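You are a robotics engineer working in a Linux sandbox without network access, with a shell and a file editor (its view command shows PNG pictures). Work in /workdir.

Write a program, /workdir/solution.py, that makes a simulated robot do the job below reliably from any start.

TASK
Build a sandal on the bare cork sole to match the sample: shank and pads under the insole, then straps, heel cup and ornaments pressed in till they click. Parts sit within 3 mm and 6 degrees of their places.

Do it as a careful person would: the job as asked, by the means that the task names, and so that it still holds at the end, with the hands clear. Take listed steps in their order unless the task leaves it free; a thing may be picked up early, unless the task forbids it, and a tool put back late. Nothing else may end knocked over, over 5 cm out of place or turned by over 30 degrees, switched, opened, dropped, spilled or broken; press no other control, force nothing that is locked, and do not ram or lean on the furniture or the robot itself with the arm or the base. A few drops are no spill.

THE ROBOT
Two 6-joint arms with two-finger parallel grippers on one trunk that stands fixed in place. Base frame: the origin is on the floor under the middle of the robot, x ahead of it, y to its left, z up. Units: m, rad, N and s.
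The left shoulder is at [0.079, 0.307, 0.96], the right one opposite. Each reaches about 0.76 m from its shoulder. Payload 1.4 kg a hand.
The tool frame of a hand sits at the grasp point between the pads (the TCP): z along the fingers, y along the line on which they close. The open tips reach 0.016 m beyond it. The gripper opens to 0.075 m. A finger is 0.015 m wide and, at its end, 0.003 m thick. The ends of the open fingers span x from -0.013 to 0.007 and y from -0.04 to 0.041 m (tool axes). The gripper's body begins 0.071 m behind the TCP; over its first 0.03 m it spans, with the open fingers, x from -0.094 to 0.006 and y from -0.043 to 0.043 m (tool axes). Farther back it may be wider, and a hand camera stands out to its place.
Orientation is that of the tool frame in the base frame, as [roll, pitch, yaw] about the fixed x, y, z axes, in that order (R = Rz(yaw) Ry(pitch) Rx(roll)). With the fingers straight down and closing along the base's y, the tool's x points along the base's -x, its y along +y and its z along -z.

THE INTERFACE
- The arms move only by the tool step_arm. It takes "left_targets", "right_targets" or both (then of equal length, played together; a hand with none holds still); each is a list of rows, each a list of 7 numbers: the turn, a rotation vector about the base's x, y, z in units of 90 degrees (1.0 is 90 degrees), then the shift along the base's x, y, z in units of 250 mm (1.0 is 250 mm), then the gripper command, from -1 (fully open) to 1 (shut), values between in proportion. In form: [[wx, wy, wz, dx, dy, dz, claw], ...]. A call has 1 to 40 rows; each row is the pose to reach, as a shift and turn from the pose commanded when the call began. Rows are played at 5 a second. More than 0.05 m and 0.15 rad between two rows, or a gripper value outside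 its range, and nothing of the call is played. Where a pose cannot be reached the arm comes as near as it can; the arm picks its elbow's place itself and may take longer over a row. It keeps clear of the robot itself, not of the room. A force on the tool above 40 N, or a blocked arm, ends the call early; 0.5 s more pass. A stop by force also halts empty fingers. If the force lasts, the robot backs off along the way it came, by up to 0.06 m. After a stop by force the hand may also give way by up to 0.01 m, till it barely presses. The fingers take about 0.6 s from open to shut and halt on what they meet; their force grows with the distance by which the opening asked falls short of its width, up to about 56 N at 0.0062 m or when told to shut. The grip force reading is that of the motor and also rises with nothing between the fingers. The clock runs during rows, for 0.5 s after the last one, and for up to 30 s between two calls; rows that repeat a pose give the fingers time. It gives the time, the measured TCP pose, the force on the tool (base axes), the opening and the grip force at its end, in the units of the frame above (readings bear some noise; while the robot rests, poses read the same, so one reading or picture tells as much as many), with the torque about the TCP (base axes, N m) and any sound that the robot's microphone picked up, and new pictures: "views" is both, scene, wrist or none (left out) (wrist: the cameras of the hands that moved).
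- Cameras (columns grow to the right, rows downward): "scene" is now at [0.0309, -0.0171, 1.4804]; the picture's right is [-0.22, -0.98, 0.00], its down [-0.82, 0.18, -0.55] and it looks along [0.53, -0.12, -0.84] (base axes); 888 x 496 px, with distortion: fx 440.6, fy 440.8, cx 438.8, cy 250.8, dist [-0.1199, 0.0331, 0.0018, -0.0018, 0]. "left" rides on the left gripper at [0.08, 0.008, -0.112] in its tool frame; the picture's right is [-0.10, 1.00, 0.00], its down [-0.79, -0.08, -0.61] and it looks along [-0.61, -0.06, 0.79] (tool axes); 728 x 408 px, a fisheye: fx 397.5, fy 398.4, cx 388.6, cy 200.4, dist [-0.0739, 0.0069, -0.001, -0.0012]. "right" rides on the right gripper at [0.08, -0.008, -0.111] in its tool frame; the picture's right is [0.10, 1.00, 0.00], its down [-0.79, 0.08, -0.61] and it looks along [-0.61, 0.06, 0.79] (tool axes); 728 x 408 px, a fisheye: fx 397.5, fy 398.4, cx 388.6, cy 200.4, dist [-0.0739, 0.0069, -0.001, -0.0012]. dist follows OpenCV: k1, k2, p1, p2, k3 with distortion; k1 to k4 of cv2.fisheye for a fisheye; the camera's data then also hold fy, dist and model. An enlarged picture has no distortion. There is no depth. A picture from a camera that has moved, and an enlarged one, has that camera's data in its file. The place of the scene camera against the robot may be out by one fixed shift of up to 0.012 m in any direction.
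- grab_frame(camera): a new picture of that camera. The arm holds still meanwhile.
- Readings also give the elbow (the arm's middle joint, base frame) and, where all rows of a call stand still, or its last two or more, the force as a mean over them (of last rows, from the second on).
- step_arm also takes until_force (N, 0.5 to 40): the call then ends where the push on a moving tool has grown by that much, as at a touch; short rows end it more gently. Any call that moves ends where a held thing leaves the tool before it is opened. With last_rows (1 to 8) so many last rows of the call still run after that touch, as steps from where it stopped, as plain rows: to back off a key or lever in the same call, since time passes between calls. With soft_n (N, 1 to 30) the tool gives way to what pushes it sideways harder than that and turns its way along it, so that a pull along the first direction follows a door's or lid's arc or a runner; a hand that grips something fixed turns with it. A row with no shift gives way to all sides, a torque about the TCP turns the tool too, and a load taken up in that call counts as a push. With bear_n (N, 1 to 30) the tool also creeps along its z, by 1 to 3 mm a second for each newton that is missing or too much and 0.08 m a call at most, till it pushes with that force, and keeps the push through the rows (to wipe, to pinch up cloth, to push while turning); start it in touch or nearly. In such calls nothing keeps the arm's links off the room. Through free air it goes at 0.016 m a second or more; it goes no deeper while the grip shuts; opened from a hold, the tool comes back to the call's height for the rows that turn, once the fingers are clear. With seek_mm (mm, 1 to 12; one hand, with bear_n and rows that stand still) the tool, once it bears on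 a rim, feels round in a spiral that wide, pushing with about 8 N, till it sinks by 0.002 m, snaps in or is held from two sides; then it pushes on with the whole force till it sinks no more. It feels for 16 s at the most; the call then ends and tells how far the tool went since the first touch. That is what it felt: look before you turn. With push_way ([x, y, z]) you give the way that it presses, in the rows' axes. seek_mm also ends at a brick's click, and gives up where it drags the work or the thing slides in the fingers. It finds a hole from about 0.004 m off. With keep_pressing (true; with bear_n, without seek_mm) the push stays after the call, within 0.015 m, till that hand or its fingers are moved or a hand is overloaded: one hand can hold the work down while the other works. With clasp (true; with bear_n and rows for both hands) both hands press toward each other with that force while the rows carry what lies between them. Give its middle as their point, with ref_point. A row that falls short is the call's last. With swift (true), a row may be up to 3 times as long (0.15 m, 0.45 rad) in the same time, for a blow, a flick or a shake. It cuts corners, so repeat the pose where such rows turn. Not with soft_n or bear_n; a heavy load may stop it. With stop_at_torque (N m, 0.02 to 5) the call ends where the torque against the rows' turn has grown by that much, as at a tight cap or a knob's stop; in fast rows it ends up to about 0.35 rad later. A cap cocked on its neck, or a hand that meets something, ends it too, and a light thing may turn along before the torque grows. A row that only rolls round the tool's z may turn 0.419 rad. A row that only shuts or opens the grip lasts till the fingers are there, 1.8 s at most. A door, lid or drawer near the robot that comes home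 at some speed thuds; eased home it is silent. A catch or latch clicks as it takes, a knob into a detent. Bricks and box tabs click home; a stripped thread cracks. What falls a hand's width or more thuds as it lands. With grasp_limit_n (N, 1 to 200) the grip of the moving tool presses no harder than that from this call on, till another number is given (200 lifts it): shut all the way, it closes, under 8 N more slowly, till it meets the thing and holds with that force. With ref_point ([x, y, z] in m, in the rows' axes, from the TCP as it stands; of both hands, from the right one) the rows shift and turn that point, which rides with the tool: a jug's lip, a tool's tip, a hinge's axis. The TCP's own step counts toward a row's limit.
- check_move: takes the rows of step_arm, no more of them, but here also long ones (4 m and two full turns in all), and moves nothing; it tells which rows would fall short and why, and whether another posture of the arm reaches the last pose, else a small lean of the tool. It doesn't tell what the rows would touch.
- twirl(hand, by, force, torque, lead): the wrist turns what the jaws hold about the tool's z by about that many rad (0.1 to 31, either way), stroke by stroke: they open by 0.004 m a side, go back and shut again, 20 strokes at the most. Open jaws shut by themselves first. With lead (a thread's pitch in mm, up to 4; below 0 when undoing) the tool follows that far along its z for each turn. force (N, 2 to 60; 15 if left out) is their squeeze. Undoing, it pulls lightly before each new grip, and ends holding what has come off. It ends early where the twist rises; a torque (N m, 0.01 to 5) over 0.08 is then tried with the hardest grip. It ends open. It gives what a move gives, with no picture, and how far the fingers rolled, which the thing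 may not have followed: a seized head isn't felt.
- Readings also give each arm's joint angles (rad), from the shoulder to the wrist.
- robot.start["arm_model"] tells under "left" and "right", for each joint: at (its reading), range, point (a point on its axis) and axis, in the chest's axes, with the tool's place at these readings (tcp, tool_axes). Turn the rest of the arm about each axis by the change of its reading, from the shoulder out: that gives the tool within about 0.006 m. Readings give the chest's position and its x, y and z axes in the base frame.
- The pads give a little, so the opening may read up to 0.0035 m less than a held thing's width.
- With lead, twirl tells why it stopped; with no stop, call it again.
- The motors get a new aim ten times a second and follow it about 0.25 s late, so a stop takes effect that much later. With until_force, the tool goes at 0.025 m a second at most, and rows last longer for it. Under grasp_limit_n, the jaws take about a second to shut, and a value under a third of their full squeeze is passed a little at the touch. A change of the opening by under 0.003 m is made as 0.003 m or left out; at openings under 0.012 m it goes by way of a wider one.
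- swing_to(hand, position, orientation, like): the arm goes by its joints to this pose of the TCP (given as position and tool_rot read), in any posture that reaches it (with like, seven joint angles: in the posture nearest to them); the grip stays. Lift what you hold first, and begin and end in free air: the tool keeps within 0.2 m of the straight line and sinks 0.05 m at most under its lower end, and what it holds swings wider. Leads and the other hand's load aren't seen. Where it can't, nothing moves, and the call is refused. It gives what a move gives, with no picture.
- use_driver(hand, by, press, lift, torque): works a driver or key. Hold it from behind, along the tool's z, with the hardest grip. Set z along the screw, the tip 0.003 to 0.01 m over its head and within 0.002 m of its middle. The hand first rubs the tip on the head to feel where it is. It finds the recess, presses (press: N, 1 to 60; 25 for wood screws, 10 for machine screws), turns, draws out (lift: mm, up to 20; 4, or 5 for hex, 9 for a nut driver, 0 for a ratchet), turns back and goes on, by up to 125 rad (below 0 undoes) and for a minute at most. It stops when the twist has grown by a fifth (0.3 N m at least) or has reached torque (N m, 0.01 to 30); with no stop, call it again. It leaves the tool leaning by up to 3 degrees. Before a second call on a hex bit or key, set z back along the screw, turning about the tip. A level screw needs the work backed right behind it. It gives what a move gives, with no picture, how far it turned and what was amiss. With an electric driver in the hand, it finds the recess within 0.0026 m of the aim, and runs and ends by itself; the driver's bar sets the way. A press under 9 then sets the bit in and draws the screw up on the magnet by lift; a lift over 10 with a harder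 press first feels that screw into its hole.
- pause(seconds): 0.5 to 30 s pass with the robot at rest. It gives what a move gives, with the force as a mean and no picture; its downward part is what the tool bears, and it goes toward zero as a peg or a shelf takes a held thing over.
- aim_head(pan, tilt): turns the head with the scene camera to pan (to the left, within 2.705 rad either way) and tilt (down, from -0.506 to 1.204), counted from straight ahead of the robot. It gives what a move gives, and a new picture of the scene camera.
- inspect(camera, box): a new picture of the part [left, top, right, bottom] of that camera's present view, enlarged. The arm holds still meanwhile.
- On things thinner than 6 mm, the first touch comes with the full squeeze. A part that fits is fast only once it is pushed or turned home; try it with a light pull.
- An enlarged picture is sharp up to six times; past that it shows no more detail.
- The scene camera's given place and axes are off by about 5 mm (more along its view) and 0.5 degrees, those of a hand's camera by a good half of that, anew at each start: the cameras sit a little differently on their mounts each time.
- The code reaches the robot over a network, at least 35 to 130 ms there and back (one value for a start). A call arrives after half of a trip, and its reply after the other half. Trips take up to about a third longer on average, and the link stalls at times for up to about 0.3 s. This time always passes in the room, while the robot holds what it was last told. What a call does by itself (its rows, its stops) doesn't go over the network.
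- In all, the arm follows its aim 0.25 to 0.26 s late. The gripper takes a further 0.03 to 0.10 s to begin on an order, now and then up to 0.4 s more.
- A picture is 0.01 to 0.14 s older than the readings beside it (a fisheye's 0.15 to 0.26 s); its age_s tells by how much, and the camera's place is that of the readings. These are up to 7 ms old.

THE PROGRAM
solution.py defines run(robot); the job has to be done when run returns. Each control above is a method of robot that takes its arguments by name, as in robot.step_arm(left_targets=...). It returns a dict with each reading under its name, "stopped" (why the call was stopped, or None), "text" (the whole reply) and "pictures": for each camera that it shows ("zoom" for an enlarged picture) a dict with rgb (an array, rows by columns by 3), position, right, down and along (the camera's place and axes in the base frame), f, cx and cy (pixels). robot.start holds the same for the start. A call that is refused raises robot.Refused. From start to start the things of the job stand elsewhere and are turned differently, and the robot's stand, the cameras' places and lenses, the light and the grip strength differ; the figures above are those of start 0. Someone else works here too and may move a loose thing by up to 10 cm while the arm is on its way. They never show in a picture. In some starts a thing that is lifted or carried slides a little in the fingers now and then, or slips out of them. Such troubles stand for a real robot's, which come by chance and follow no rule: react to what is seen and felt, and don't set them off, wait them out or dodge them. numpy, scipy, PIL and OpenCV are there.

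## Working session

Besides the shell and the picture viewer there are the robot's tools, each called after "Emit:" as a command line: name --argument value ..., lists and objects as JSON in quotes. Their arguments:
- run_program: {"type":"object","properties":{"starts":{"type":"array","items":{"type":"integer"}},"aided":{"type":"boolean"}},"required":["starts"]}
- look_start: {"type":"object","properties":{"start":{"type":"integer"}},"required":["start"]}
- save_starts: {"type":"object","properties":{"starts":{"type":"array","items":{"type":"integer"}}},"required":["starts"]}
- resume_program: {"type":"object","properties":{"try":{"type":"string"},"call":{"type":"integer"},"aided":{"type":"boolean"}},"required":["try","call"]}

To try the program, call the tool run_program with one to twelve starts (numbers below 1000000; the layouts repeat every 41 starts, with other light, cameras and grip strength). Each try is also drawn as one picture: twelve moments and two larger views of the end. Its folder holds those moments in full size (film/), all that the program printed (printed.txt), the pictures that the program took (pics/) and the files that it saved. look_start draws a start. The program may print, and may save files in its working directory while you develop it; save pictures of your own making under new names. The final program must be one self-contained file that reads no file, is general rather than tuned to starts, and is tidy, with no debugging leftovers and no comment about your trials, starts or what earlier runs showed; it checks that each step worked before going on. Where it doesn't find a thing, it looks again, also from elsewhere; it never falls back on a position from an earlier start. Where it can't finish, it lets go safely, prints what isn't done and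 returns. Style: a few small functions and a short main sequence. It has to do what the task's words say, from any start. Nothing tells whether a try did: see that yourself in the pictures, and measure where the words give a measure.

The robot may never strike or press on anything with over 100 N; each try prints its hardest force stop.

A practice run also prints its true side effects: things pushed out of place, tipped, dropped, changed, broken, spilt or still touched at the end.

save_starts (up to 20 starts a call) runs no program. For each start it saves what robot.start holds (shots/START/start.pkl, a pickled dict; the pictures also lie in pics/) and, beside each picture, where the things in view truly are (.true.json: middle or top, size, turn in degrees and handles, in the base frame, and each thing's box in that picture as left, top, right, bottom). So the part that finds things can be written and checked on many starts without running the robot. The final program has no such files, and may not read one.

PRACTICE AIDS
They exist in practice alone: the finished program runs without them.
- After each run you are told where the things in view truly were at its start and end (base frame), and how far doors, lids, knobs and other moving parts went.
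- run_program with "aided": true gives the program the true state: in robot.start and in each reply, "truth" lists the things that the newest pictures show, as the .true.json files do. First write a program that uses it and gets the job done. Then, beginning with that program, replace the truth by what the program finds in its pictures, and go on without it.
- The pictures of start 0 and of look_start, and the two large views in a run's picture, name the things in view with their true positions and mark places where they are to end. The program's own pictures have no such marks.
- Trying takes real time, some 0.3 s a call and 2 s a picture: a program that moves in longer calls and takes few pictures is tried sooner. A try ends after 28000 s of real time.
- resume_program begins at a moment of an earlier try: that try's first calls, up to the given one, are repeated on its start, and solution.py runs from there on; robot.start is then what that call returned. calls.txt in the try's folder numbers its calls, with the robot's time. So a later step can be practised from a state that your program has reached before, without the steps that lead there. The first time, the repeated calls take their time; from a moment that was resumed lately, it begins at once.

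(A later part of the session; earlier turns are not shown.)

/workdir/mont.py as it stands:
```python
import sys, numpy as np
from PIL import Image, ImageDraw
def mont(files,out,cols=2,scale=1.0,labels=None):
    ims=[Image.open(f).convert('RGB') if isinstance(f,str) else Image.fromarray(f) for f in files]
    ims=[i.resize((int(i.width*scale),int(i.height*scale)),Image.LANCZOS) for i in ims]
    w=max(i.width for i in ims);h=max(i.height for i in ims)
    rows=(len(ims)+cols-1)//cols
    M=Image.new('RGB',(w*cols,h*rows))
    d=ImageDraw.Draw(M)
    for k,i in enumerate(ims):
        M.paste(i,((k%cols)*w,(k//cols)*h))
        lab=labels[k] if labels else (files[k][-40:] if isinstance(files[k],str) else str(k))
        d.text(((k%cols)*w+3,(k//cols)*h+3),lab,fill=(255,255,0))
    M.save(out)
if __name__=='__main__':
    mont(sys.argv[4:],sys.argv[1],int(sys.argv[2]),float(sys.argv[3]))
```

View /tmp/m.png

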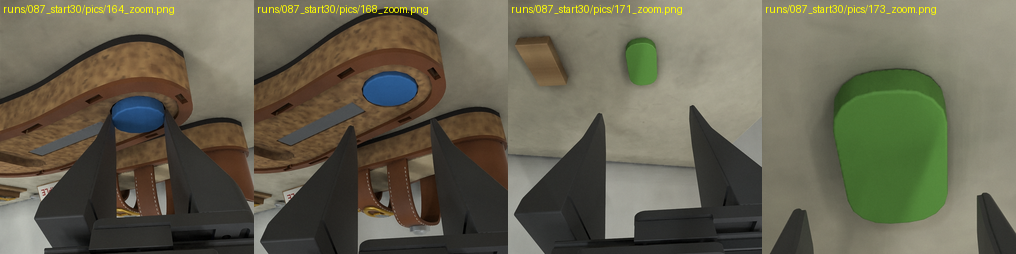

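```bash
cd /workdir; awk '$1>=640' runs/087_start30/calls.txt | awk '{printf "%s:%s:%s ", $1,$2,substr($4,1,4)}'; echo; cat src/80_work*
```

```text
640:1317.8:insp 641:1324.9:step 642:1326.3:step 643:1326.4:insp 644:1328.5:step 645:1330.7:step 646:1330.8:insp 647:1336.5:step 648:1336.6:insp 649:1342.7:step 650:1342.8:insp 651:1350.7:step 652:1352.2:step 653:1352.3:insp 654:1354.7:step 655:1356.0:step 656:1358.0:step 657:1358.1:insp 658:1364.7:step 659:1364.8:insp 660:1367.5:step 661:1369.7:step 662:1371.3:step 663:1373.0:step 664:1374.6:step 665:1376.2:step 666:1378.5:step 667:1385.1:step 668:1385.2:insp 669:1390.9:step 670:1391.0:insp 671:1399.8:step 672:1400.0:insp 673:1408.8:step 674:1408.9:insp 675:1417.9:step 676:1418.0:insp 677:1426.8:step 678:1426.9:insp 679:1435.8:step 680:1435.9:insp 681:1443.2:step 682:1443.3:insp 683:1448.6:step 684:1451.0:step 685:1453.6:step 686:1455.3:step 687:1456.3:step 688:1458.0:step 689:1459.6:step 690:1461.5:step 691:1463.1:step 692:1464.8:step 693:1466.5:step 694:1468.1:step 695:1469.9:step 696:1471.9:step 697:1472.0:insp 698:1478.2:step 699:1479.3:step 700:1479.4:insp 701:1487.0:step 702:1487.2:insp 703:1497.4:step 704:1498.9:step 705:1499.0:insp 706:1504.1:step 707:1506.3:step 708:1506.5:insp 709:1514.5:step 710:1514.7:insp 711:1522.4:step 712:1522.5:insp 713:1529.7:step 714:1529.8:insp 715:1537.4:step 716:1537.6:insp 717:1545.8:step 718:1547.2:step 719:1547.3:insp 720:1552.4:step 721:1554.7:step 722:1554.8:insp 723:1562.2:step 724:1562.3:insp 725:1569.9:step 726:1570.0:insp 727:1577.8:step 728:1577.9:insp 729:1586.9:step 730:1588.4:step 731:1588.6:insp 732:1593.7:step 733:1595.7:step 734:1595.8:insp 735:1602.9:step 736:1603.0:insp 737:1611.7:step 738:1613.1:step 739:1613.2:insp 740:1618.1:step 741:1620.3:step 742:1620.5:insp 743:1627.8:step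 744:1627.9:insp 745:1637.0:step 746:1638.4:step 747:1638.5:insp 748:1643.6:step 749:1645.7:step 750:1645.8:insp 751:1654.1:step 752:1654.3:insp 753:1663.9:step 754:1665.3:step 755:1665.4:insp 756:1670.8:step 757:1673.3:step 758:1673.4:insp 759:1681.0:step 760:1681.1:insp 761:1689.8:step 762:1691.2:step 763:1691.3:insp 764:1696.3:step 765:1698.4:step 766:1698.5:insp 767:1705.2:step 768:1705.3:insp 769:1714.1:step 770:1715.6:step 771:1715.7:insp 772:1720.2:step 773:1722.3:step 774:1722.4:insp 775:1729.6:step 776:1729.7:insp 777:1737.6:step 778:1739.0:step 779:1739.2:insp 780:1743.7:step 781:1746.0:step 782:1746.1:insp 783:1753.7:step 784:1753.8:insp 785:1761.2:step 786:1761.3:insp 787:1770.5:step 788:1772.0:step 789:1772.1:insp 790:1777.3:step 791:1779.5:step 792:1779.6:insp 793:1786.8:step 794:1786.9:insp 795:1794.3:step 796:1794.5:insp 797:1803.2:step 798:1804.6:step 799:1804.7:insp 800:1809.8:step 801:1811.1:step 802:1813.1:step 803:1813.2:insp 804:1819.5:step 805:1819.6:insp 806:1825.2:step 807:1827.4:step 808:1829.0:step 809:1830.7:step 810:1832.3:step 811:1834.7:step 812:1839.8:step 813:1841.5:step 


# ---------------------------------------------------------------- taking and putting down

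SQUEEZE = {"insole": 20, "heel pad": 20, "forefoot pad": 20}
SMALL = ("heel pad", "forefoot pad", *CARRIERS)


def approach(bench, name, plan):
    """Brings a hand close to the part and sees exactly where that lies. Gives the hand, the grasp and the tool's pose."""
    last = None
    for habit in (1, 4, 20, 40, 80, 80):
        hand, grasp, tool = plan.choose(bench.poses[name], bench.room(name), habit)
        off = gap(backed(tool, STANDOFF), hand.tool)
        if hand is last and np.linalg.norm(off[:3]) < 0.006 and np.linalg.norm(off[3:]) < 0.06:
            return hand, grasp, tool
        hand.opening = grasp.opening if hand is last else max(grasp.opening, 60)
        hovers, play = hand.inverse(np.array([backed(tool, by) for by in (STANDOFF, 0.05, 0.07, 0.09)]))
        clear = (play > 0.03) & (bench.room().clearance(hand, hovers, hand_balls(hand.opening))[0] > 0.01)
        hand.tried = hovers[:1]
        bench.travel(hand, hovers[0 if hand is last else np.flatnonzero(clear).max(initial=0)])
        watch(bench, hand, name, 0.008 if hand is last else 0.025, wide=hand is not last)
        last = hand
    raise Trouble(f"the hand does not get to the {name}")


def held_points(hand):
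    return apply(hand.tool @ hand.hold, few(SOLIDS[hand.held].points))


def check_hold(bench, hand, picture=None, spread=(0.001, 0.0003, 0.001, 0.01, 0.03, 0.01)):
    """Measures how the part sits between the fingers, where it may have slid. A small part's range takes a close look."""
    name, tool, wide = hand.held, hand.tool, picture is not None
    picture, solid = picture or hand.look(held_points(hand)), (CLOSE_UP if hand.grasp.final else SOLIDS)[name]
    T, others, pads = tool @ hand.hold, bench.in_view(hand, name), tool @ shift(0, 0, 0.012)

    def fits():
        slack = belief(T, pads, (0.004, 0.0005, 0.004, 0.04, 0.15, 0.04))
        rough = (Fit([(picture, others)], SOLIDS[name], T, slack, reaches(picture, tool, 5),
                     swung(picture, SOLIDS[name], T, reach, others[-1:])).T for reach in (0.002, 0.012))
        for guess in itertools.chain([T], rough):
            yield Fit([(picture, others)], solid, guess, belief(guess, pads, spread), reaches(picture, tool, 2), count=800)
        for lean in (0, -0.25, 0.25) if name in STUDS and not wide else ():
            guess = turned(name, T, Rotation.from_rotvec(lean * tool[:3, 0]).as_matrix())
            slack = belief(guess, pose(tool[:3, :3], middle_of(name, T)), (0.002, 0.001, 0.002, 0.1, 0.1, 0.1))
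            steps = np.r_[reaches(picture, tool, 3)[:2], reaches(picture, tool, 2)]
            yield Fit([(picture, others)], solid, guess, slack, steps, count=800)

    fit = best_fit(fits(), 0.93 if name in STUDS and not wide else 0.85)
    trace("hold " + name, hand, picture, solid, fit, T, others)
    if doubtful(hand, name, fit, 0.75 if name == "shank" and not wide and not hand.failed else 0.4):
        raise Trouble(f"the {name} is not held as it should be")
    step, ray = middle_of(name, fit.T) - middle_of(name, T), unit(middle_of(name, T) - picture.T[:3, 3])
    slid = np.ptp(picture.pixels(apply(np.array([fit.T, T]), solid.points)), axis=0).max() / picture.scale(T[:3, 3])
    steady = wide and name in ("shank", *SMALL) and slid < 0.9 * MM
    hand.hold = inv(tool) @ (shift(step - ray * (ray @ step)) @ T if steady else fit.T)
    if wide and name in SMALL and not steady:
        check_hold(bench, hand, spread=(0.004, 0.0005, 0.004, 0.04, 0.1, 0.04))


def feel(hand, name, T, tool):
    """The shift from where a part seems to lie to where it is felt: on its top, or for a stud on the table beside it."""
    ray = unit(middle_of(name, T) - (hand.tool @ hand.mount)[:3, 3])
    opening, height = (hand.opening, TABLE_Z + lowest(name, T)) if name in STUDS else (0, top_of(name, T)[2])
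    hand.grip(opening)
    touch = raised(tool, height - apply(tool, tips(0))[:, 2].min())
    hand.reach(backed(raised(touch, 0.007), 0.015), raised(touch, 0.007))
    hand.reach(raised(touch, -0.005), free=False)
    rise = np.clip((hand.tool - touch)[2, 3], -0.006, 0.006)
    trace("felt", name, gap(hand.tool, touch)[:3] * 1000, hand.reading("ft_force"))
    hand.reach(raised(touch, rise + 0.006))
    return shift(rise * np.r_[ray[2] * ray[:2], 1])


def pick(bench, name, plan):
    hand, grasp, tool = approach(bench, name, plan)
    T, hand.opening = bench.poses[name], grasp.opening
    tilted = perched(name, T) or name not in STUDS and T[2, 2] < 0.99
    if tilted or name in UPPERS or name == "shank" and not grasp.final:
        hand.reach(backed(tool, 0.02), tool)
    else:
        tool = feel(hand, name, T, tool) @ tool
        hand.grip(grasp.opening)
        hand.reach(tool)
    for slack, above in zip(np.linspace(1, 1.5, 6) * MM, np.array([8, 5, 3, 3, 3, 3]) * MM):
        off = gap(tool, hand.tool)
        trace("at grasp", off * 1000)
        if -0.6 < off[2] / slack < 1.1 and np.linalg.norm(off[:3]) < 2.2 * slack:
            break
        if off[2] < -above:
            hand.reach(raised(hand.tool, 0.02))
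            raise Trouble("something is in the way of the fingers")
        hand.reach(tool)
    hand.held, hand.grasp, hand.origin = name, grasp, hand.tool
    hand.hold = shift((inv(hand.tool) @ tool)[:3, 3] * [1, 0, 1]) @ inv(grasp.T)
    del bench.poses[name]
    hand.grip(0, grasp_limit_n=SQUEEZE.get(name, 30))
    trace("gripped", name, hand.width, grasp.width, hand.reading("finger_force"))
    if hand.width < 0.4 * grasp.width - 1:
        raise Trouble(f"the fingers missed the {name}")
    hand.reach(raised(tool, 0.025))
    check_hold(bench, hand, spread=(0.001, 0.0005, 0.001, *[0.02 if name in PADS else 0.04] * 3))
    return hand


def let_go(hand):
    """Opens the fingers and draws them back; gives the pose at which the part was left."""
    T, tool = hand.tool @ hand.hold, hand.tool
    hand.push(tool, T[:3, 3], 0 * UP, 1)
    hand.grip(max(hand.grasp.opening, 13))
    hand.held = None
    hand.reach(tool @ shift(0.008 * hand.grasp.away), tool @ shift(0.025 * hand.grasp.away))
    return T


def put_down(bench, hand, goal):
    name = hand.held
    bench.travel(hand, hand.inverse(raised(goal, 0.02) @ inv(hand.hold))[0])
    with contextlib.suppress(Trouble):
        check_hold(bench, hand)
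    hand.reach(raised(goal, 0.005) @ inv(hand.hold), raised(goal, -0.003) @ inv(hand.hold), free=False)
    trace("put down", gap(hand.tool @ hand.hold, goal) * 1000)
    bench.poses[name] = settled(name, let_go(hand))
    bench.strayed |= {name} & set(CARRIERS)


def put_back(bench, hand):
    """Takes what the hand still holds to where it came from."""
    hand.grip(0)
    if hand.width > 1:
        hand.reach(raised(hand.tool, 0.015))
        bench.travel(hand, hand.inverse(raised(hand.origin, 0.02))[0])
        hand.reach(raised(hand.origin, 0.006), hand.origin, free=False)


def empty(bench, hand, seated):
    """Frees a hand after a mishap; its part is put back unless it is seated."""
    if not seated:
        with contextlib.suppress(*MISHAPS):
            put_back(bench, hand)
    bench.poses[hand.held] = hand.tool @ hand.hold
    with contextlib.suppress(*MISHAPS):
        let_go(hand)
    hand.held = None
```

```bash
cd /workdir; p=runs/087_start30/pics; python3 mont.py /tmp/m.png 6 0.28 $(ls $p/*_zoom.png | awk -F/ '{n=substr($NF,1,3)+0; if (n>=643 && n<=735) print}' | head -36); cat src/85_fit*
```

```text
# ---------------------------------------------------------------- fitting the parts

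DEPTHS = {**{name: pocket[3] for name, pocket in POCKETS.items()}, "insole": TOP - FLOOR,
          **dict.fromkeys(UPPERS, TAB), **PINS}
SEARCH = [(0, 0), (0, 0), (1.3, 0), (-1.3, 0), (0, 0), (2.6, 0), (-2.6, 0), (0, 1.2), (0, -1.2), (0, 0), (3.9, 0), (-3.9, 0)]
RANGE_DOUBTS = {"insole": 0.0007, "shank": 0.002}
FORCES = (12, 19, 24, 28, 32, 35)
SHOULDER, WRIST_JOINTS = np.array([0, 1, 0, 0, 0, 0]), np.array([0, 0, 0, 1, 1, 1])


def look_at_seat(bench, hand, name):
    T = bench.poses["sole"] @ SEATS[name]
    around = np.array(list(itertools.product((-0.05, 0.05), (-0.05, 0.05), (0.005,))))
    return hand.look(np.r_[apply(T, np.r_[around, few(SOLIDS[name].points)]), hand.tool[None, :3, 3]])


def sight_seat(bench, hand, picture, name):
    """Measures the sole in a picture, unless the held part hides it, and gives the pose in which the part belongs."""
    T, solid, others = bench.poses["sole"], bench.solid("sole"), bench.in_view(hand, "sole")
    prior = belief(T, T @ SEATS[name], [0.004, 0.004, 0.002, 0.01, 0.01, 0.02])
    fit = best_fit((Fit([(picture, others)], solid, T, prior, reaches(picture, T @ SEATS[name], first),
                        swung(picture, solid, T, reach, others[-2:]), 1500)
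                    for reach, first in ((0.01, 4), (0.003, 8), (0.02, 4))), 0.8)
    trace("sole", hand, picture, solid, fit, T, others)
    if fit.quality > 0.45:
        bench.poses["sole"] = fit.T
    elif fit.seen > 60:
        bench.strayed.add("sole")
        raise Trouble("the sole is not where it was")
    if name not in CARRIERS:
        return bench.poses["sole"] @ SEATS[name]
    T, solid = bench.poses["sole"] @ SEATS[CARRIERS[name]], CLOSE_UP[CARRIERS[name]]
    others.append((sandal(tuple(part for part in bench.built if part != CARRIERS[name])), bench.poses["sole"]))
    fit = Fit([(picture, others)], solid, T, [0.0004] * 3 + [0.015, 0.005, 0.01], reaches(picture, T, 2))
    trace("carrier", hand, picture, solid, fit, T, others)
    return fit.T @ inv(SEATS[CARRIERS[name]]) @ SEATS[name]


def sight_held(bench, hand):
    """Measures the held part and its seat in one picture."""
    picture = look_at_seat(bench, hand, hand.held)
    check_hold(bench, hand, picture)
    return sight_seat(bench, hand, picture, hand.held)


def span_of(name):
    return 0 if name in ROUND else 0.007 if name == "buckle" else 0.8 * SOLIDS[name].high[:2].max()


def miss_of(name, off):
    """The farthest sideways shift of a part's mating points, for this gap between two poses."""
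    return np.hypot(*off[:2]) + span_of(name) * abs(off[5])


def mouth_of(hand, seat_pose):
    """The pose at which the held part, or else the fingertips, come down on the rim of its place."""
    below = max(0, -apply(inv(hand.hold), tips(hand.width))[:, 2].min())
    return raised(seat_pose, DEPTHS[hand.held] * MM + below)


def line_up(bench, hand, twin, aside):
    """Aims the held part with the wrist, so that the shoulder alone will lower it into its place.
    Gives the pose at the mouth of that, and the turn of the joints for each metre of rise."""
    name = hand.held
    for tries in range(12):
        mouth = shift(aside) @ mouth_of(hand, sight_held(bench, hand) @ twin)
        joints, T = hand.joints, hand.tool @ hand.hold
        J, off = hand.jacobian(joints, T[:3, 3]), gap(mouth, T)
        weights = np.array([1, 1, 1, 0.01, 0.01, span_of(name) + 0.005])
        step = np.linalg.lstsq(J * (SHOULDER + WRIST_JOINTS) * weights[:, None], off * weights, rcond=None)[0]
        tilt, miss = np.hypot(*(off - J @ step)[3:5]), miss_of(name, off - J[:, 1] * off[2] / J[2, 1])
        trace("aim", off * [1e3, 1e3, 1e3, 57, 57, 57], f"miss {miss * 1e3:.1f} tilt {tilt * 57:.1f}")
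        ready = -off[2] < 8 * MM and tilt * (span_of(name) + 0.03) < (1.2 + 0.15 * tries) * MM
        if ready and miss < (0.6 + 0.1 * tries) * MM:
            return mouth, SHOULDER / J[2, 1]
        if ready and -step[1] * J[2, 1] > 1.5 * MM and -off[2] > 1 * MM:
            hand.go(joints + step * WRIST_JOINTS)
        else:
            hand.go(hand.inverse(mouth @ inv(hand.hold))[0] + SHOULDER * 4.5 * MM / J[2, 1], pace=0.01)
    raise Trouble(f"the {name} cannot be lined up")


def set_in(bench, hand, twin):
    """Lowers the held part into the mouth of its place; after a miss, tries along and across the line of sight."""
    name = hand.held
    mouth = mouth_of(hand, bench.poses["sole"] @ SEATS[name] @ twin)
    bench.travel(hand, hand.inverse(raised(mouth, 0.012) @ inv(hand.hold))[0])
    sight, higher, drift = unit((hand.tool @ hand.hold - hand.tool @ hand.mount)[:3, 3] * [1, 1, 0]), 0, 0
    for tries, (along, across) in enumerate(SEARCH):
        aside = (along * sight + across * np.cross(UP, sight)) * MM * (name not in INLAYS)
        mouth, rise = line_up(bench, hand, twin, aside - drift + higher * UP)
        level_with = hand.joints + rise * gap(mouth, hand.tool @ hand.hold)[2]
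        hand.go(level_with - 3.5 * MM * rise, pace=0.002, free=False)
        if name not in INLAYS:
            trace("landed", gap(hand.tool @ hand.hold, mouth) * [1e3, 1e3, 1e3, 57, 57, 57])
            hand.push(raised(mouth, -0.002) @ inv(hand.hold), mouth[:3, 3], -5 * UP)
        mouth = mouth_of(hand, sight_seat(bench, hand, look_at_seat(bench, hand, name), name) @ twin)
        off = gap(mouth, hand.tool @ hand.hold)
        trace("down", -off * [1e3, 1e3, 1e3, 57, 57, 57])
        sunk = off[2] > (3 if name in STUDS else min(1.6, 0.35 * DEPTHS[name])) * MM
        if sunk or name in INLAYS and miss_of(name, off) < (0.9 + 0.1 * tries) * MM:
            return mouth
        higher = np.clip(-off[2] - 0.5 * MM, 0, 4 * MM)
        drift = drift - np.clip(off[:3] + aside, -1.5 * MM, 1.5 * MM) * [1, 1, 0] / min(tries + 3, 5)
        hand.push(hand.tool, mouth[:3, 3], 0 * UP, 1)
        hand.go(level_with + (4.5 * MM + higher) * rise, pace=0.004)
    raise Trouble(f"the {name} does not go in")


def bear_down(hand, tool, point, forces):
    """Presses on a point, harder and harder until there is a click or the fingers slide off."""
    before = len(hand.rig.clicks)
    for force in forces:
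        hand.push(tool, point, -force * UP, 3)
        trace("pressed", force, gap(hand.tool, tool) * [1e3, 1e3, 1e3, 57, 57, 57], hand.reading("ft_force"), sum(hand.rig.clicks[before:]))
        if hand.rig.clicked(before) or np.linalg.norm(gap(hand.tool, tool)[:3]) > (5 + 0.4 * force) * MM:
            break
    hand.push(tool, point, -2 * UP, 3)


def tipped(name, T):
    """Poses of an inlay that has caught on one side of its hollow."""
    rise = DEPTHS[name] * MM / 2
    for way, by in itertools.product(T[:3, :3].T[0] @ turn(2, np.arange(8) * np.pi / 4), (0.002, 0.008)):
        slope = 3 * rise / np.ptp(apply(T, SOLIDS[name].points) @ way)
        yield nudged(T, np.r_[by * way + rise * UP, slope * np.cross(way, UP)])


def corky(picture, things):
    """Whether the top of the first of these things looks more like the cork of the second than like itself."""
    pixels = np.mgrid[:picture.size[0]:8, :picture.size[1]:8].reshape(2, -1).T
    depths, faces = zip(*(solid.hit(inv(picture.T) @ T, (pixels - picture.centre) / picture.f) for solid, T in things))
    tones, casts = picture.read(pixels[None], 1.5)[0], []
    for k, (solid, _) in enumerate(things[:2]):
        shown = (np.argmin(depths, 0) == k) & (faces[k] >= 0) & (solid.normal[faces[k], 2] > 0.9)
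        if shown.sum() < 10:
            return False
        casts.append(np.median((tones - TONES[solid.material[faces[k]]])[shown], 0))
    way = (TONES[CORK] - TONES[things[0][0].material[0]]) * [0, 1, 1]
    return (casts[0] - casts[1]) @ way > 0.7 * way @ way


def sight_part(bench, hand, name, guess, twin, tries):
    """Measures a part that was left in its place, with some favour for its being seated: gives its pose and its seat.
    Its range from the camera is in some doubt."""
    guess, picture = inv(bench.poses["sole"]) @ guess, look_at_seat(bench, hand, name)
    bench.poses[name] = bench.poses["sole"] @ SEATS[name]
    seat_pose, solid, others = sight_seat(bench, hand, picture, name) @ twin, SOLIDS[name], bench.in_view(hand, name)

    def fitted(T, spread):
        prior = belief(T, T, spread * np.r_[1, 1, 1, 1 / solid.high[[1, 0]], 1 / solid.radius])
        return Fit([(picture, others)], solid, T, prior, reaches(picture, T, 2.5))

    fit = fitted(seat_pose, 0.0005)
    if fit.quality < (0.95 if name == "shank" else 0.85):
        guesses = [seat_pose, bench.poses["sole"] @ guess, *(tipped(name, seat_pose) if name in INLAYS else ())]
        favour = 0.03 if name == "shank" else 0.08 + 0.03 * tries * (name in ROUND)
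        trace("home", fit.quality)
        fit = max(fit, *(fitted(T, 0.002) for T in guesses), key=lambda f: f.quality + favour * (f is fit))
    trace("part " + name, hand, picture, solid, fit, seat_pose, others)
    things = [(solid, raised(fit.T, 0.001)), (bench.solid("sole"), bench.poses["sole"]), others[-1]]
    if doubtful(hand, name, fit, 0.5) or name in POCKETS and corky(picture, things):
        raise Trouble(f"the {name} is not at its place")
    ray, doubt = unit(fit.T[:3, 3] - picture.T[:3, 3]), RANGE_DOUBTS.get(name, 0.005)
    bench.poses[name] = shift(ray * np.clip((seat_pose - fit.T)[:3, 3] @ ray, -doubt, doubt)) @ fit.T
    return bench.poses[name], seat_pose


def fingertip_at(bench, hand, name, point, edge):
    """The best pose of the closed hand for pressing down on a point, so many mm toward the lower edge of its end."""
    yaws, leans = np.radians(range(0, 360, 15)), np.radians(range(-45, 46, 5))
    turns = [turn(2, yaw) @ turn(1, np.pi + lean) for yaw in yaws for lean in leans]
    tools = np.array([pose(R, point - R @ [-edge * MM * np.clip(5 * R[2, 0], -1, 1), 0, 17.2 * MM]) for R in turns])
    costs = posture_costs(hand, bench.room(name), raised(tools, 0.012), 0) + 2 * np.abs(tools[:, 2, 0])
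    costs += 0.5 * np.abs(hand.inverse(tools)[0] - hand.joints).max(1)
    if np.isinf(costs.min()):
        raise Trouble("there is no room for a fingertip")
    return tools[costs.argmin()]


def press_home(bench, hand, name):
    """Presses on the top of a part with the closed fingertips."""
    point = top_of(name, bench.poses["sole"] @ SEATS[name])
    tool, hand.opening = shift(-point) @ fingertip_at(bench, hand, name, point, 4.5), 0
    bench.travel(hand, hand.inverse(shift(point + 0.014 * UP) @ tool)[0])
    point = top_of(name, sight_seat(bench, hand, look_at_seat(bench, hand, name), name))
    tool = shift(point) @ tool
    hand.reach(raised(tool, 0.006))
    trace("over", gap(hand.tool, tool) * 1e3, tool[2, :3])
    hand.reach(raised(tool, -0.002), free=False)
    bear_down(hand, tool, point, FORCES)
    hand.reach(raised(tool, 0.01), raised(tool, 0.025))


def stroke(bench, hand, name, T, seat_pose, hardest):
    """Presses on an inlay with the closed fingertips, where it lies farthest from its place, and draws it toward that."""
    high, off = SOLIDS[name].high, gap(seat_pose, T) * [1, 1, 1, 1, 1, name not in ROUND]
    spots = np.outer((0, -0.65, 0.65), high * (unit(T[2, :3] * [1, 1, 0]) if name in PADS else (0, 1, 0))) @ T[:3, :3].T
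    ways = off[:3] + np.cross(off[3:], spots) + 0.01 * T[:3, 2] * [1, 1, 0]
    best = np.argmax(np.linalg.norm(ways * [1, 1, name in PADS], axis=1) * (1.15, 1, 1))
    top, way = top_of(name, T) + spots[best], ways[best] * [1, 1, 0] * (2.5 if name == "shank" else 1)
    back, tool = hand.joints, fingertip_at(bench, hand, name, top, 7.7)
    hand.grip(0)
    hand.reach(raised(tool, 0.02), raised(tool, 0.006))
    hand.reach(raised(tool, -0.003), free=False)
    hand.push(hand.tool, top, -7 * UP)
    start = hand.tool
    for drag in np.arange(1, hardest + 0.1, 0.5):
        hand.push(shift(way) @ start, top, drag * unit(way) - 7 * UP, 1)
        trace("stroke", round(drag, 1), best, way * 1e3, (hand.tool - start)[:3, 3] * 1e3, hand.reading("ft_force"))
        if (hand.tool - start)[:3, 3] @ unit(way) > np.linalg.norm(way) + (1.5 + 0.6 * drag) * MM:
            break
    hand.push(hand.tool, top, -9 * UP)
    hand.push(hand.tool, top, 0 * UP, 1)
    hand.go(hand.inverse(raised(hand.tool, 0.012))[0], back, pace=0.02)


def coax(bench, hand, name, T, twin, slack=0.0):
    """Strokes an inlay that was left at T until it lies down in its hollow."""
    for tries in range(9):
        if tries:
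            stroke(bench, hand, name, T, seat_pose, min(4.5 + tries, 9))
        T, seat_pose = sight_part(bench, hand, name, T, twin, tries)
        trace("unseated", unseated(name, T, seat_pose) * 1e3)
        if unseated(name, T, seat_pose) < (1.8 + 0.1 * tries * (name != "shank")) * MM + slack:
            return
    raise Trouble(f"the {name} does not sit right")


def press_held(hand, mouth):
    """Presses a strap or the heel cup home with the grip that holds it. A cup that jams is let settle and gripped anew."""
    name, before, cup = hand.held, len(hand.rig.clicks), hand.held == "heel cup"
    tool, middle = raised(mouth, -DEPTHS[name] * MM) @ inv(hand.hold), mouth @ seat(0, CUP_MIDDLE * cup, 0)
    for tries in range(3 if cup else 1):
        if tries:
            hand.grip(hand.grasp.opening)
            hand.reach(raised(tool, 0.003))
        hand.grip(0, grasp_limit_n=45 if cup else 30)
        bear_down(hand, tool, middle[:3, 3], FORCES[:5])
        if hand.rig.clicked(before):
            break


def fit_in(bench, hand, twin):
    """Puts the held part into its place, and sees that it sits there and, unless it is an inlay, has clicked."""
    name, before = hand.held, len(bench.rig.clicks)
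    mouth = set_in(bench, hand, twin)
    if name in INLAYS:
        return coax(bench, hand, name, let_go(hand), twin)
    if name in UPPERS and not bench.rig.clicked(before):
        press_held(hand, mouth)
    T = bench.poses[name] = let_go(hand)
    for tries in range(0 if name == "heel cup" else 4):
        if not bench.rig.clicked(before):
            T, seat_pose = sight_part(bench, hand, name, T, twin, tries)
            trace("unseated", unseated(name, T, seat_pose) * 1e3)
            if unseated(name, T, seat_pose) > 0.008:
                break
            press_home(bench, hand, name)
    if not bench.rig.clicked(before):
        raise Trouble(f"the {name} does not sit right")


def install(bench, name):
    """Takes a part to its place, by way of the table if it has to be turned or handed over."""
    plan = Plan(bench.hands, name, bench.poses[name], bench.poses["sole"] @ SEATS[name], bench.room(name))
    for _ in range(5):
        hand = pick(bench, name, plan)
        goal, seated = plan.goal(hand, hand.grasp, inv(hand.hold))
        if seated:
            return fit_in(bench, hand, inv(plan.seats[0]) @ goal)
        put_down(bench, hand, goal)
    raise Trouble(f"the {name} cannot be brought to its place")
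```

View /tmp/m.png

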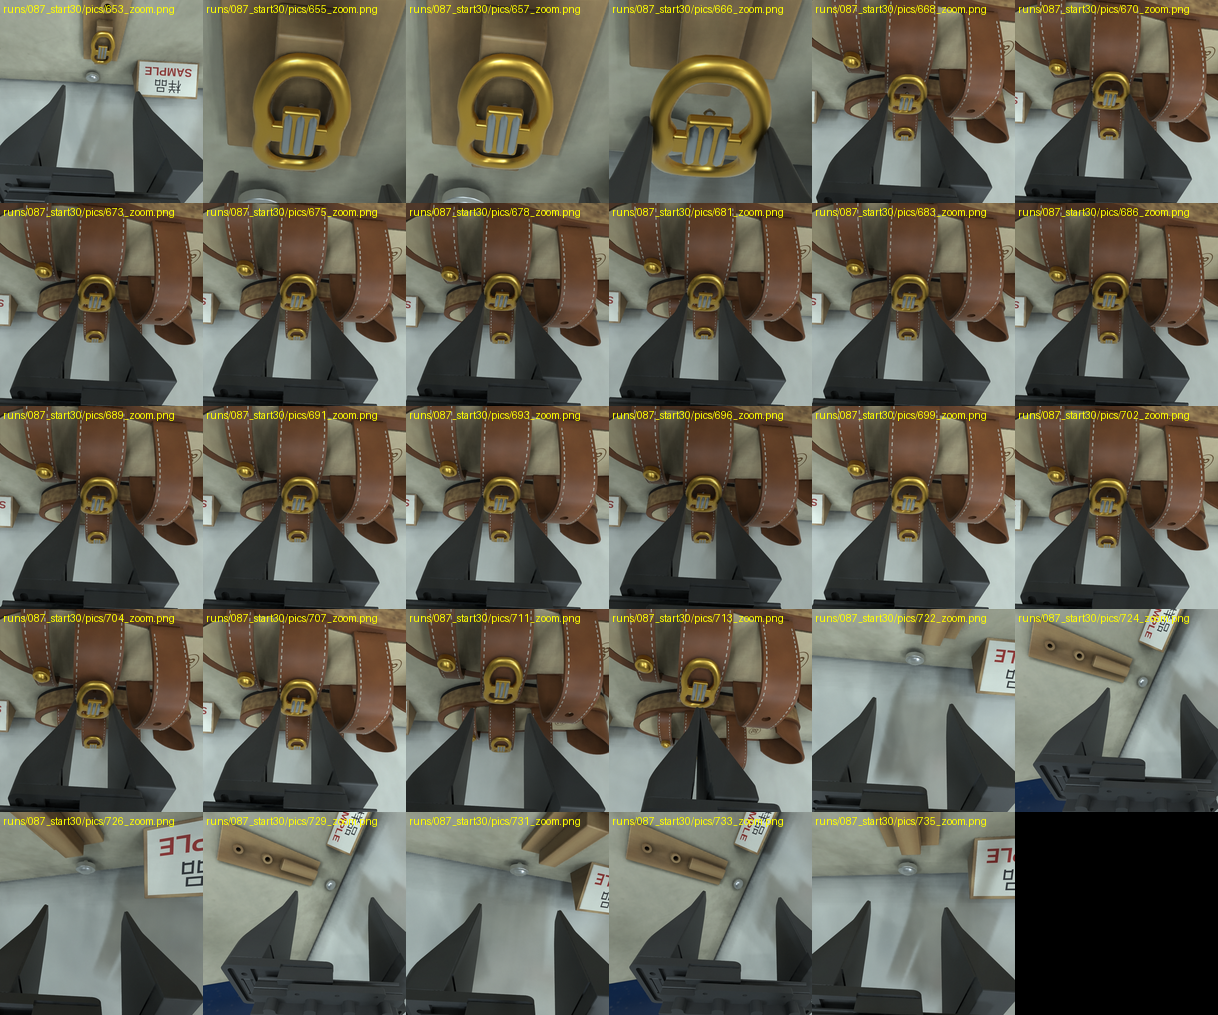

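Emit:
run_program --starts '[36,37,38,39,40]'

```text
start 36: the program ran to its end; ended at 1155 s after 555 calls; force stops 0; side effects: none; picture: runs/088_start36/film.png
truly, at the start (base frame, m): cork sole middle [0.39, -0.087, 0.757], turned 172.0 degrees; shoe shank middle [0.448, 0.211, 0.755], turned 167.0 degrees; heel pad middle [0.259, -0.129, 0.744], turned 61.0 degrees; forefoot pad middle [0.351, 0.108, 0.744], turned 124.0 degrees; leather insole middle [0.263, 0.191, 0.756], turned -180.0 degrees; heel cup middle [0.383, -0.307, 0.763], turned 8.0 degrees; toe strap middle [0.445, -0.535, 0.749], turned 6.0 degrees; wide strap middle [0.281, -0.296, 0.757], turned -80.0 degrees; instep strap middle [0.294, -0.417, 0.753], turned 10.0 degrees; small dome stud middle [0.379, -0.472, 0.747], turned -95.0 degrees; sandal buckle middle [0.483, -0.414, 0.762], turned 171.0 degrees; large dome stud middle [0.204, -0.502, 0.747], turned -129.0 degrees; ornament stand middle [0.446, -0.409, 0.749], turned -99.0 degrees; insole rest middle [0.264, 0.192, 0.747], turned -90.0 degrees; finished sandal middle [0.527, -0.111, 0.795], turned 179.0 degrees; sample sign middle [0.54, -0.305, 0.765], turned -90.0 degrees
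truly, at the end (base frame, m): cork sole middle [0.39, -0.089, 0.757], turned 172.0 degrees; shoe shank middle [0.394, -0.071, 0.768], turned -8.0 degrees; heel pad middle [0.404, 0.001, 0.766], turned 145.0 degrees; forefoot pad middle [0.382, -0.142, 0.766], turned 172.0 degrees; leather insole middle [0.391, -0.089, 0.773], turned 172.0 degrees; heel cup middle [0.406, 0.01, 0.793], turned 171.0 degrees; toe strap middle [0.377, -0.161, 0.782], turned -8.0 degrees; wide strap middle [0.388, -0.118, 0.791], turned 172.0 degrees; instep strap middle [0.395, -0.067, 0.802], turned 172.0 degrees; small dome stud middle [0.377, -0.161, 0.802], turned 33.0 degrees; sandal buckle middle [0.388, -0.118, 0.818], turned 171.0 degrees; large dome stud middle [0.395, -0.067, 0.842], turned 122.0 degrees; insole rest middle [0.264, 0.192, 0.747], turned -90.0 degrees; ornament stand middle [0.446, -0.409, 0.749], turned -99.0 degrees
small stud: no hand can get at the small stud

start 37: the program ran to its end; ended at 1055 s after 530 calls; force stops 0; side effects: none; picture: runs/088_start37/film.png
truly, at the start (base frame, m): cork sole middle [0.458, 0.038, 0.757], turned -178.0 degrees; shoe shank middle [0.493, 0.227, 0.755], turned -154.0 degrees; heel pad middle [0.504, 0.461, 0.744], turned -40.0 degrees; forefoot pad middle [0.334, 0.177, 0.744], turned 40.0 degrees; leather insole middle [0.351, 0.388, 0.756], turned -170.0 degrees; heel cup middle [0.403, -0.414, 0.763], turned -134.0 degrees; toe strap middle [0.334, 0.029, 0.749], turned 125.0 degrees; wide strap middle [0.364, -0.242, 0.757], turned 167.0 degrees; instep strap middle [0.334, -0.126, 0.753], turned -172.0 degrees; small dome stud middle [0.483, -0.235, 0.747], turned 101.0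 degrees; large dome stud middle [0.545, -0.331, 0.747], turned -152.0 degrees; shank block middle [0.493, 0.227, 0.746], turned -64.0 degrees; insole rest middle [0.351, 0.39, 0.747], turned -80.0 degrees; finished sandal middle [0.599, 0.121, 0.795], turned 176.0 degrees; ornament stand middle [0.581, -0.25, 0.749], turned -85.0 degrees; sample sign middle [0.64, -0.155, 0.765], turned -90.0 degrees
truly, at the end (base frame, m): cork sole middle [0.456, 0.037, 0.757], turned -179.0 degrees; shoe shank middle [0.458, 0.054, 0.768], turned -179.0 degrees; heel pad middle [0.455, 0.128, 0.766], turned -71.0 degrees; forefoot pad middle [0.457, -0.017, 0.766], turned 1.0 degrees; leather insole middle [0.457, 0.037, 0.773], turned -179.0 degrees; heel cup middle [0.455, 0.137, 0.793], turned -179.0 degrees; toe strap middle [0.456, -0.036, 0.782], turned -179.0 degrees; wide strap middle [0.459, 0.008, 0.791], turned -178.0 degrees; instep strap middle [0.458, 0.06, 0.802], turned -179.0 degrees; small dome stud middle [0.456, -0.036, 0.802], turned 102.0 degrees; sandal buckle middle [0.459, 0.008, 0.818], turned -178.0 degrees; large dome stud middle [0.458, 0.06, 0.842], turned -107.0 degrees; insole rest middle [0.351, 0.39, 0.747], turned -80.0 degrees; vacuum flask middle [0.4, -0.72, 1.086], turned 0.0 degrees
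heel cup: the heel cup is not where it was

start 38: the program ran to its end; ended at 1673 s after 618 calls; force stops 0; side effects: sd cup on the floor; picture: runs/088_start38/film.png
truly, at the start (base frame, m): cork sole middle [0.402, -0.079, 0.757], turned -158.0 degrees; shoe shank middle [0.449, 0.216, 0.755], turned -158.0 degrees; heel pad middle [0.525, 0.162, 0.744], turned 1.0 degrees; forefoot pad middle [0.568, 0.291, 0.744], turned -69.0 degrees; leather insole middle [0.313, 0.203, 0.756], turned 179.0 degrees; heel cup middle [0.506, -0.36, 0.763], turned -50.0 degrees; toe strap middle [0.461, -0.258, 0.749], turned -166.0 degrees; wide strap middle [0.339, -0.363, 0.757], turned 165.0 degrees; instep strap middle [0.316, -0.555, 0.753], turned 137.0 degrees; small dome stud middle [0.238, -0.455, 0.747], turned 165.0 degrees; sandal buckle middle [0.56, -0.47, 0.762], turned 174.0 degrees; large dome stud middle [0.291, -0.252, 0.747], turned -171.0 degrees; insole rest middle [0.314, 0.205, 0.747], turned -91.0 degrees; sample sign middle [0.59, -0.305, 0.765], turned -90.0 degrees; ornament stand middle [0.523, -0.466, 0.749], turned -96.0 degrees; shank block middle [0.449, 0.216, 0.746], turned -68.0 degrees
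truly, at the end (base frame, m): cork sole middle [0.401, -0.079, 0.757], turned -159.0 degrees; shoe shank middle [0.396, -0.062, 0.768], turned -159.0 degrees; forefoot pad middle [0.419, -0.129, 0.766], turned 21.0 degrees; leather insole middle [0.4, -0.078, 0.773], turned -159.0 degrees; heel cup middle [0.029, -0.301, 0.023], turned 45.0 degrees; toe strap middle [0.424, -0.149, 0.782], turned 21.0 degrees; wide strap middle [0.413, -0.106, 0.791], turned -159.0 degrees; instep strap middle [0.395, -0.058, 0.802], turned -159.0 degrees; small dome stud middle [0.238, -0.455, 0.747], turned 165.0 degrees; sandal buckle middle [0.56, -0.47, 0.762], turned 174.0 degrees; large dome stud middle [0.291, -0.252, 0.747], turned -171.0 degrees; insole rest middle [0.314, 0.205, 0.747], turned -91.0 degrees
toe strap: the toe strap is not where it was
heel cup: it slipped out of the fingers
heel cup: the heel cup is not where it was
heel cup: no hand can get at the heel cup
heel cup: the heel cup is nowhere to be seen
heel cup: the heel cup is nowhere to be seen
Stopped: the heel cup could not be fitted. Not fitted: heel cup, small stud, buckle, large stud.

start 39: the program ran to its end; ended at 1183 s after 577 calls; force stops 0; side effects: none; picture: runs/088_start39/film.png
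truly, at the start (base frame, m): cork sole middle [0.465, -0.052, 0.757], turned -175.0 degrees; shoe shank middle [0.48, 0.144, 0.755], turned 141.0 degrees; heel pad middle [0.51, 0.187, 0.744], turned -156.0 degrees; forefoot pad middle [0.332, -0.058, 0.744], turned -132.0 degrees; leather insole middle [0.339, 0.177, 0.756], turned 180.0 degrees; heel cup middle [0.391, -0.459, 0.763], turned -174.0 degrees; toe strap middle [0.418, -0.265, 0.749], turned -171.0 degrees; wide strap middle [0.514, -0.533, 0.757], turned -27.0 degrees; instep strap middle [0.344, -0.404, 0.753], turned 10.0 degrees; small dome stud middle [0.36, -0.139, 0.747], turned 50.0 degrees; sandal buckle middle [0.592, -0.376, 0.762], turned 172.0 degrees; large dome stud middle [0.617, -0.447, 0.747], turned -1.0 degrees; insole rest middle [0.34, 0.178, 0.747], turned -90.0 degrees; shank block middle [0.48, 0.144, 0.746], turned -129.0 degrees; ornament stand middle [0.555, -0.371, 0.749], turned -98.0 degrees; finished sandal middle [0.62, 0.0, 0.795], turned 178.0 degrees
truly, at the end (base frame, m): cork sole middle [0.464, -0.052, 0.757], turned -176.0 degrees; shoe shank middle [0.464, -0.035, 0.768], turned 4.0 degrees; forefoot pad middle [0.467, -0.106, 0.766], turned -175.0 degrees; leather insole middle [0.464, -0.051, 0.773], turned -175.0 degrees; heel cup middle [0.457, 0.048, 0.793], turned -176.0 degrees; toe strap middle [0.467, -0.126, 0.782], turned -176.0 degrees; wide strap middle [0.468, -0.082, 0.791], turned 4.0 degrees; instep strap middle [0.464, -0.03, 0.802], turned 4.0 degrees; small dome stud middle [0.467, -0.126, 0.802], turned -36.0 degrees; sandal buckle middle [0.468, -0.082, 0.818], turned -176.0 degrees; large dome stud middle [0.464, -0.03, 0.842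], turned 0.0 degrees; insole rest middle [0.34, 0.178, 0.747], turned -90.0 degrees
wide strap: something is in the way of the fingers
heel cup: the fingers missed the heel cup

start 40: the program ran to its end; ended at 150 s after 59 calls; force stops 0; side effects: none; picture: runs/088_start40/film.png
truly, at the start (base frame, m): cork sole middle [0.39, -0.009, 0.757], turned -176.0 degrees; shoe shank middle [0.372, 0.186, 0.755], turned -172.0 degrees; heel pad middle [0.426, 0.296, 0.744], turned 53.0 degrees; forefoot pad middle [0.498, 0.222, 0.744], turned -69.0 degrees; leather insole middle [0.232, 0.259, 0.756], turned -178.0 degrees; heel cup middle [0.226, -0.244, 0.763], turned 104.0 degrees; toe strap middle [0.223, -0.03, 0.749], turned -99.0 degrees; wide strap middle [0.384, -0.438, 0.757], turned -169.0 degrees; instep strap middle [0.27, -0.417, 0.753], turned 5.0 degrees; small dome stud middle [0.269, -0.138, 0.747], turned -57.0 degrees; sandal buckle middle [0.391, -0.309, 0.762], turned 151.0 degrees; large dome stud middle [0.468, -0.317, 0.747], turned 26.0 degrees; shank block middle [0.372, 0.186, 0.746], turned -82.0 degrees; insole rest middle [0.233, 0.26, 0.747], turned -88.0 degrees; ornament stand middle [0.358, -0.291, 0.749], turned -119.0 degrees; finished sandal middle [0.522, -0.047, 0.795], turned -179.0 degrees
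truly, at the end (base frame, m): cork sole middle [0.39, -0.009, 0.757], turned -176.0 degrees; shoe shank middle [0.372, 0.186, 0.755], turned -172.0 degrees; heel pad middle [0.426, 0.296, 0.744], turned 53.0 degrees; forefoot pad middle [0.498, 0.222, 0.744], turned -69.0 degrees; leather insole middle [0.232, 0.259, 0.756], turned -178.0 degrees; heel cup middle [0.226, -0.244, 0.763], turned 104.0 degrees; toe strap middle [0.223, -0.03, 0.749], turned -99.0 degrees; wide strap middle [0.384, -0.438, 0.757], turned -169.0 degrees; instep strap middle [0.27, -0.417, 0.753], turned 5.0 degrees; small dome stud middle [0.269, -0.138, 0.747], turned -57.0 degrees; sandal buckle middle [0.391, -0.309, 0.762], turned 151.0 degrees; large dome stud middle [0.468, -0.317, 0.747], turned 26.0 degrees; ornament stand middle [0.358, -0.291, 0.749], turned -119.0 degrees; vacuum flask middle [0.3, -0.82, 1.086], turned 0.0 degrees; shank block middle [0.372, 0.186, 0.746], turned -82.0 degrees
Stopped: the arm is held up. Not fitted: shank, heel pad, forefoot pad, insole, toe strap, wide strap, instep strap, heel cup, small stud, buckle, large stud.
```

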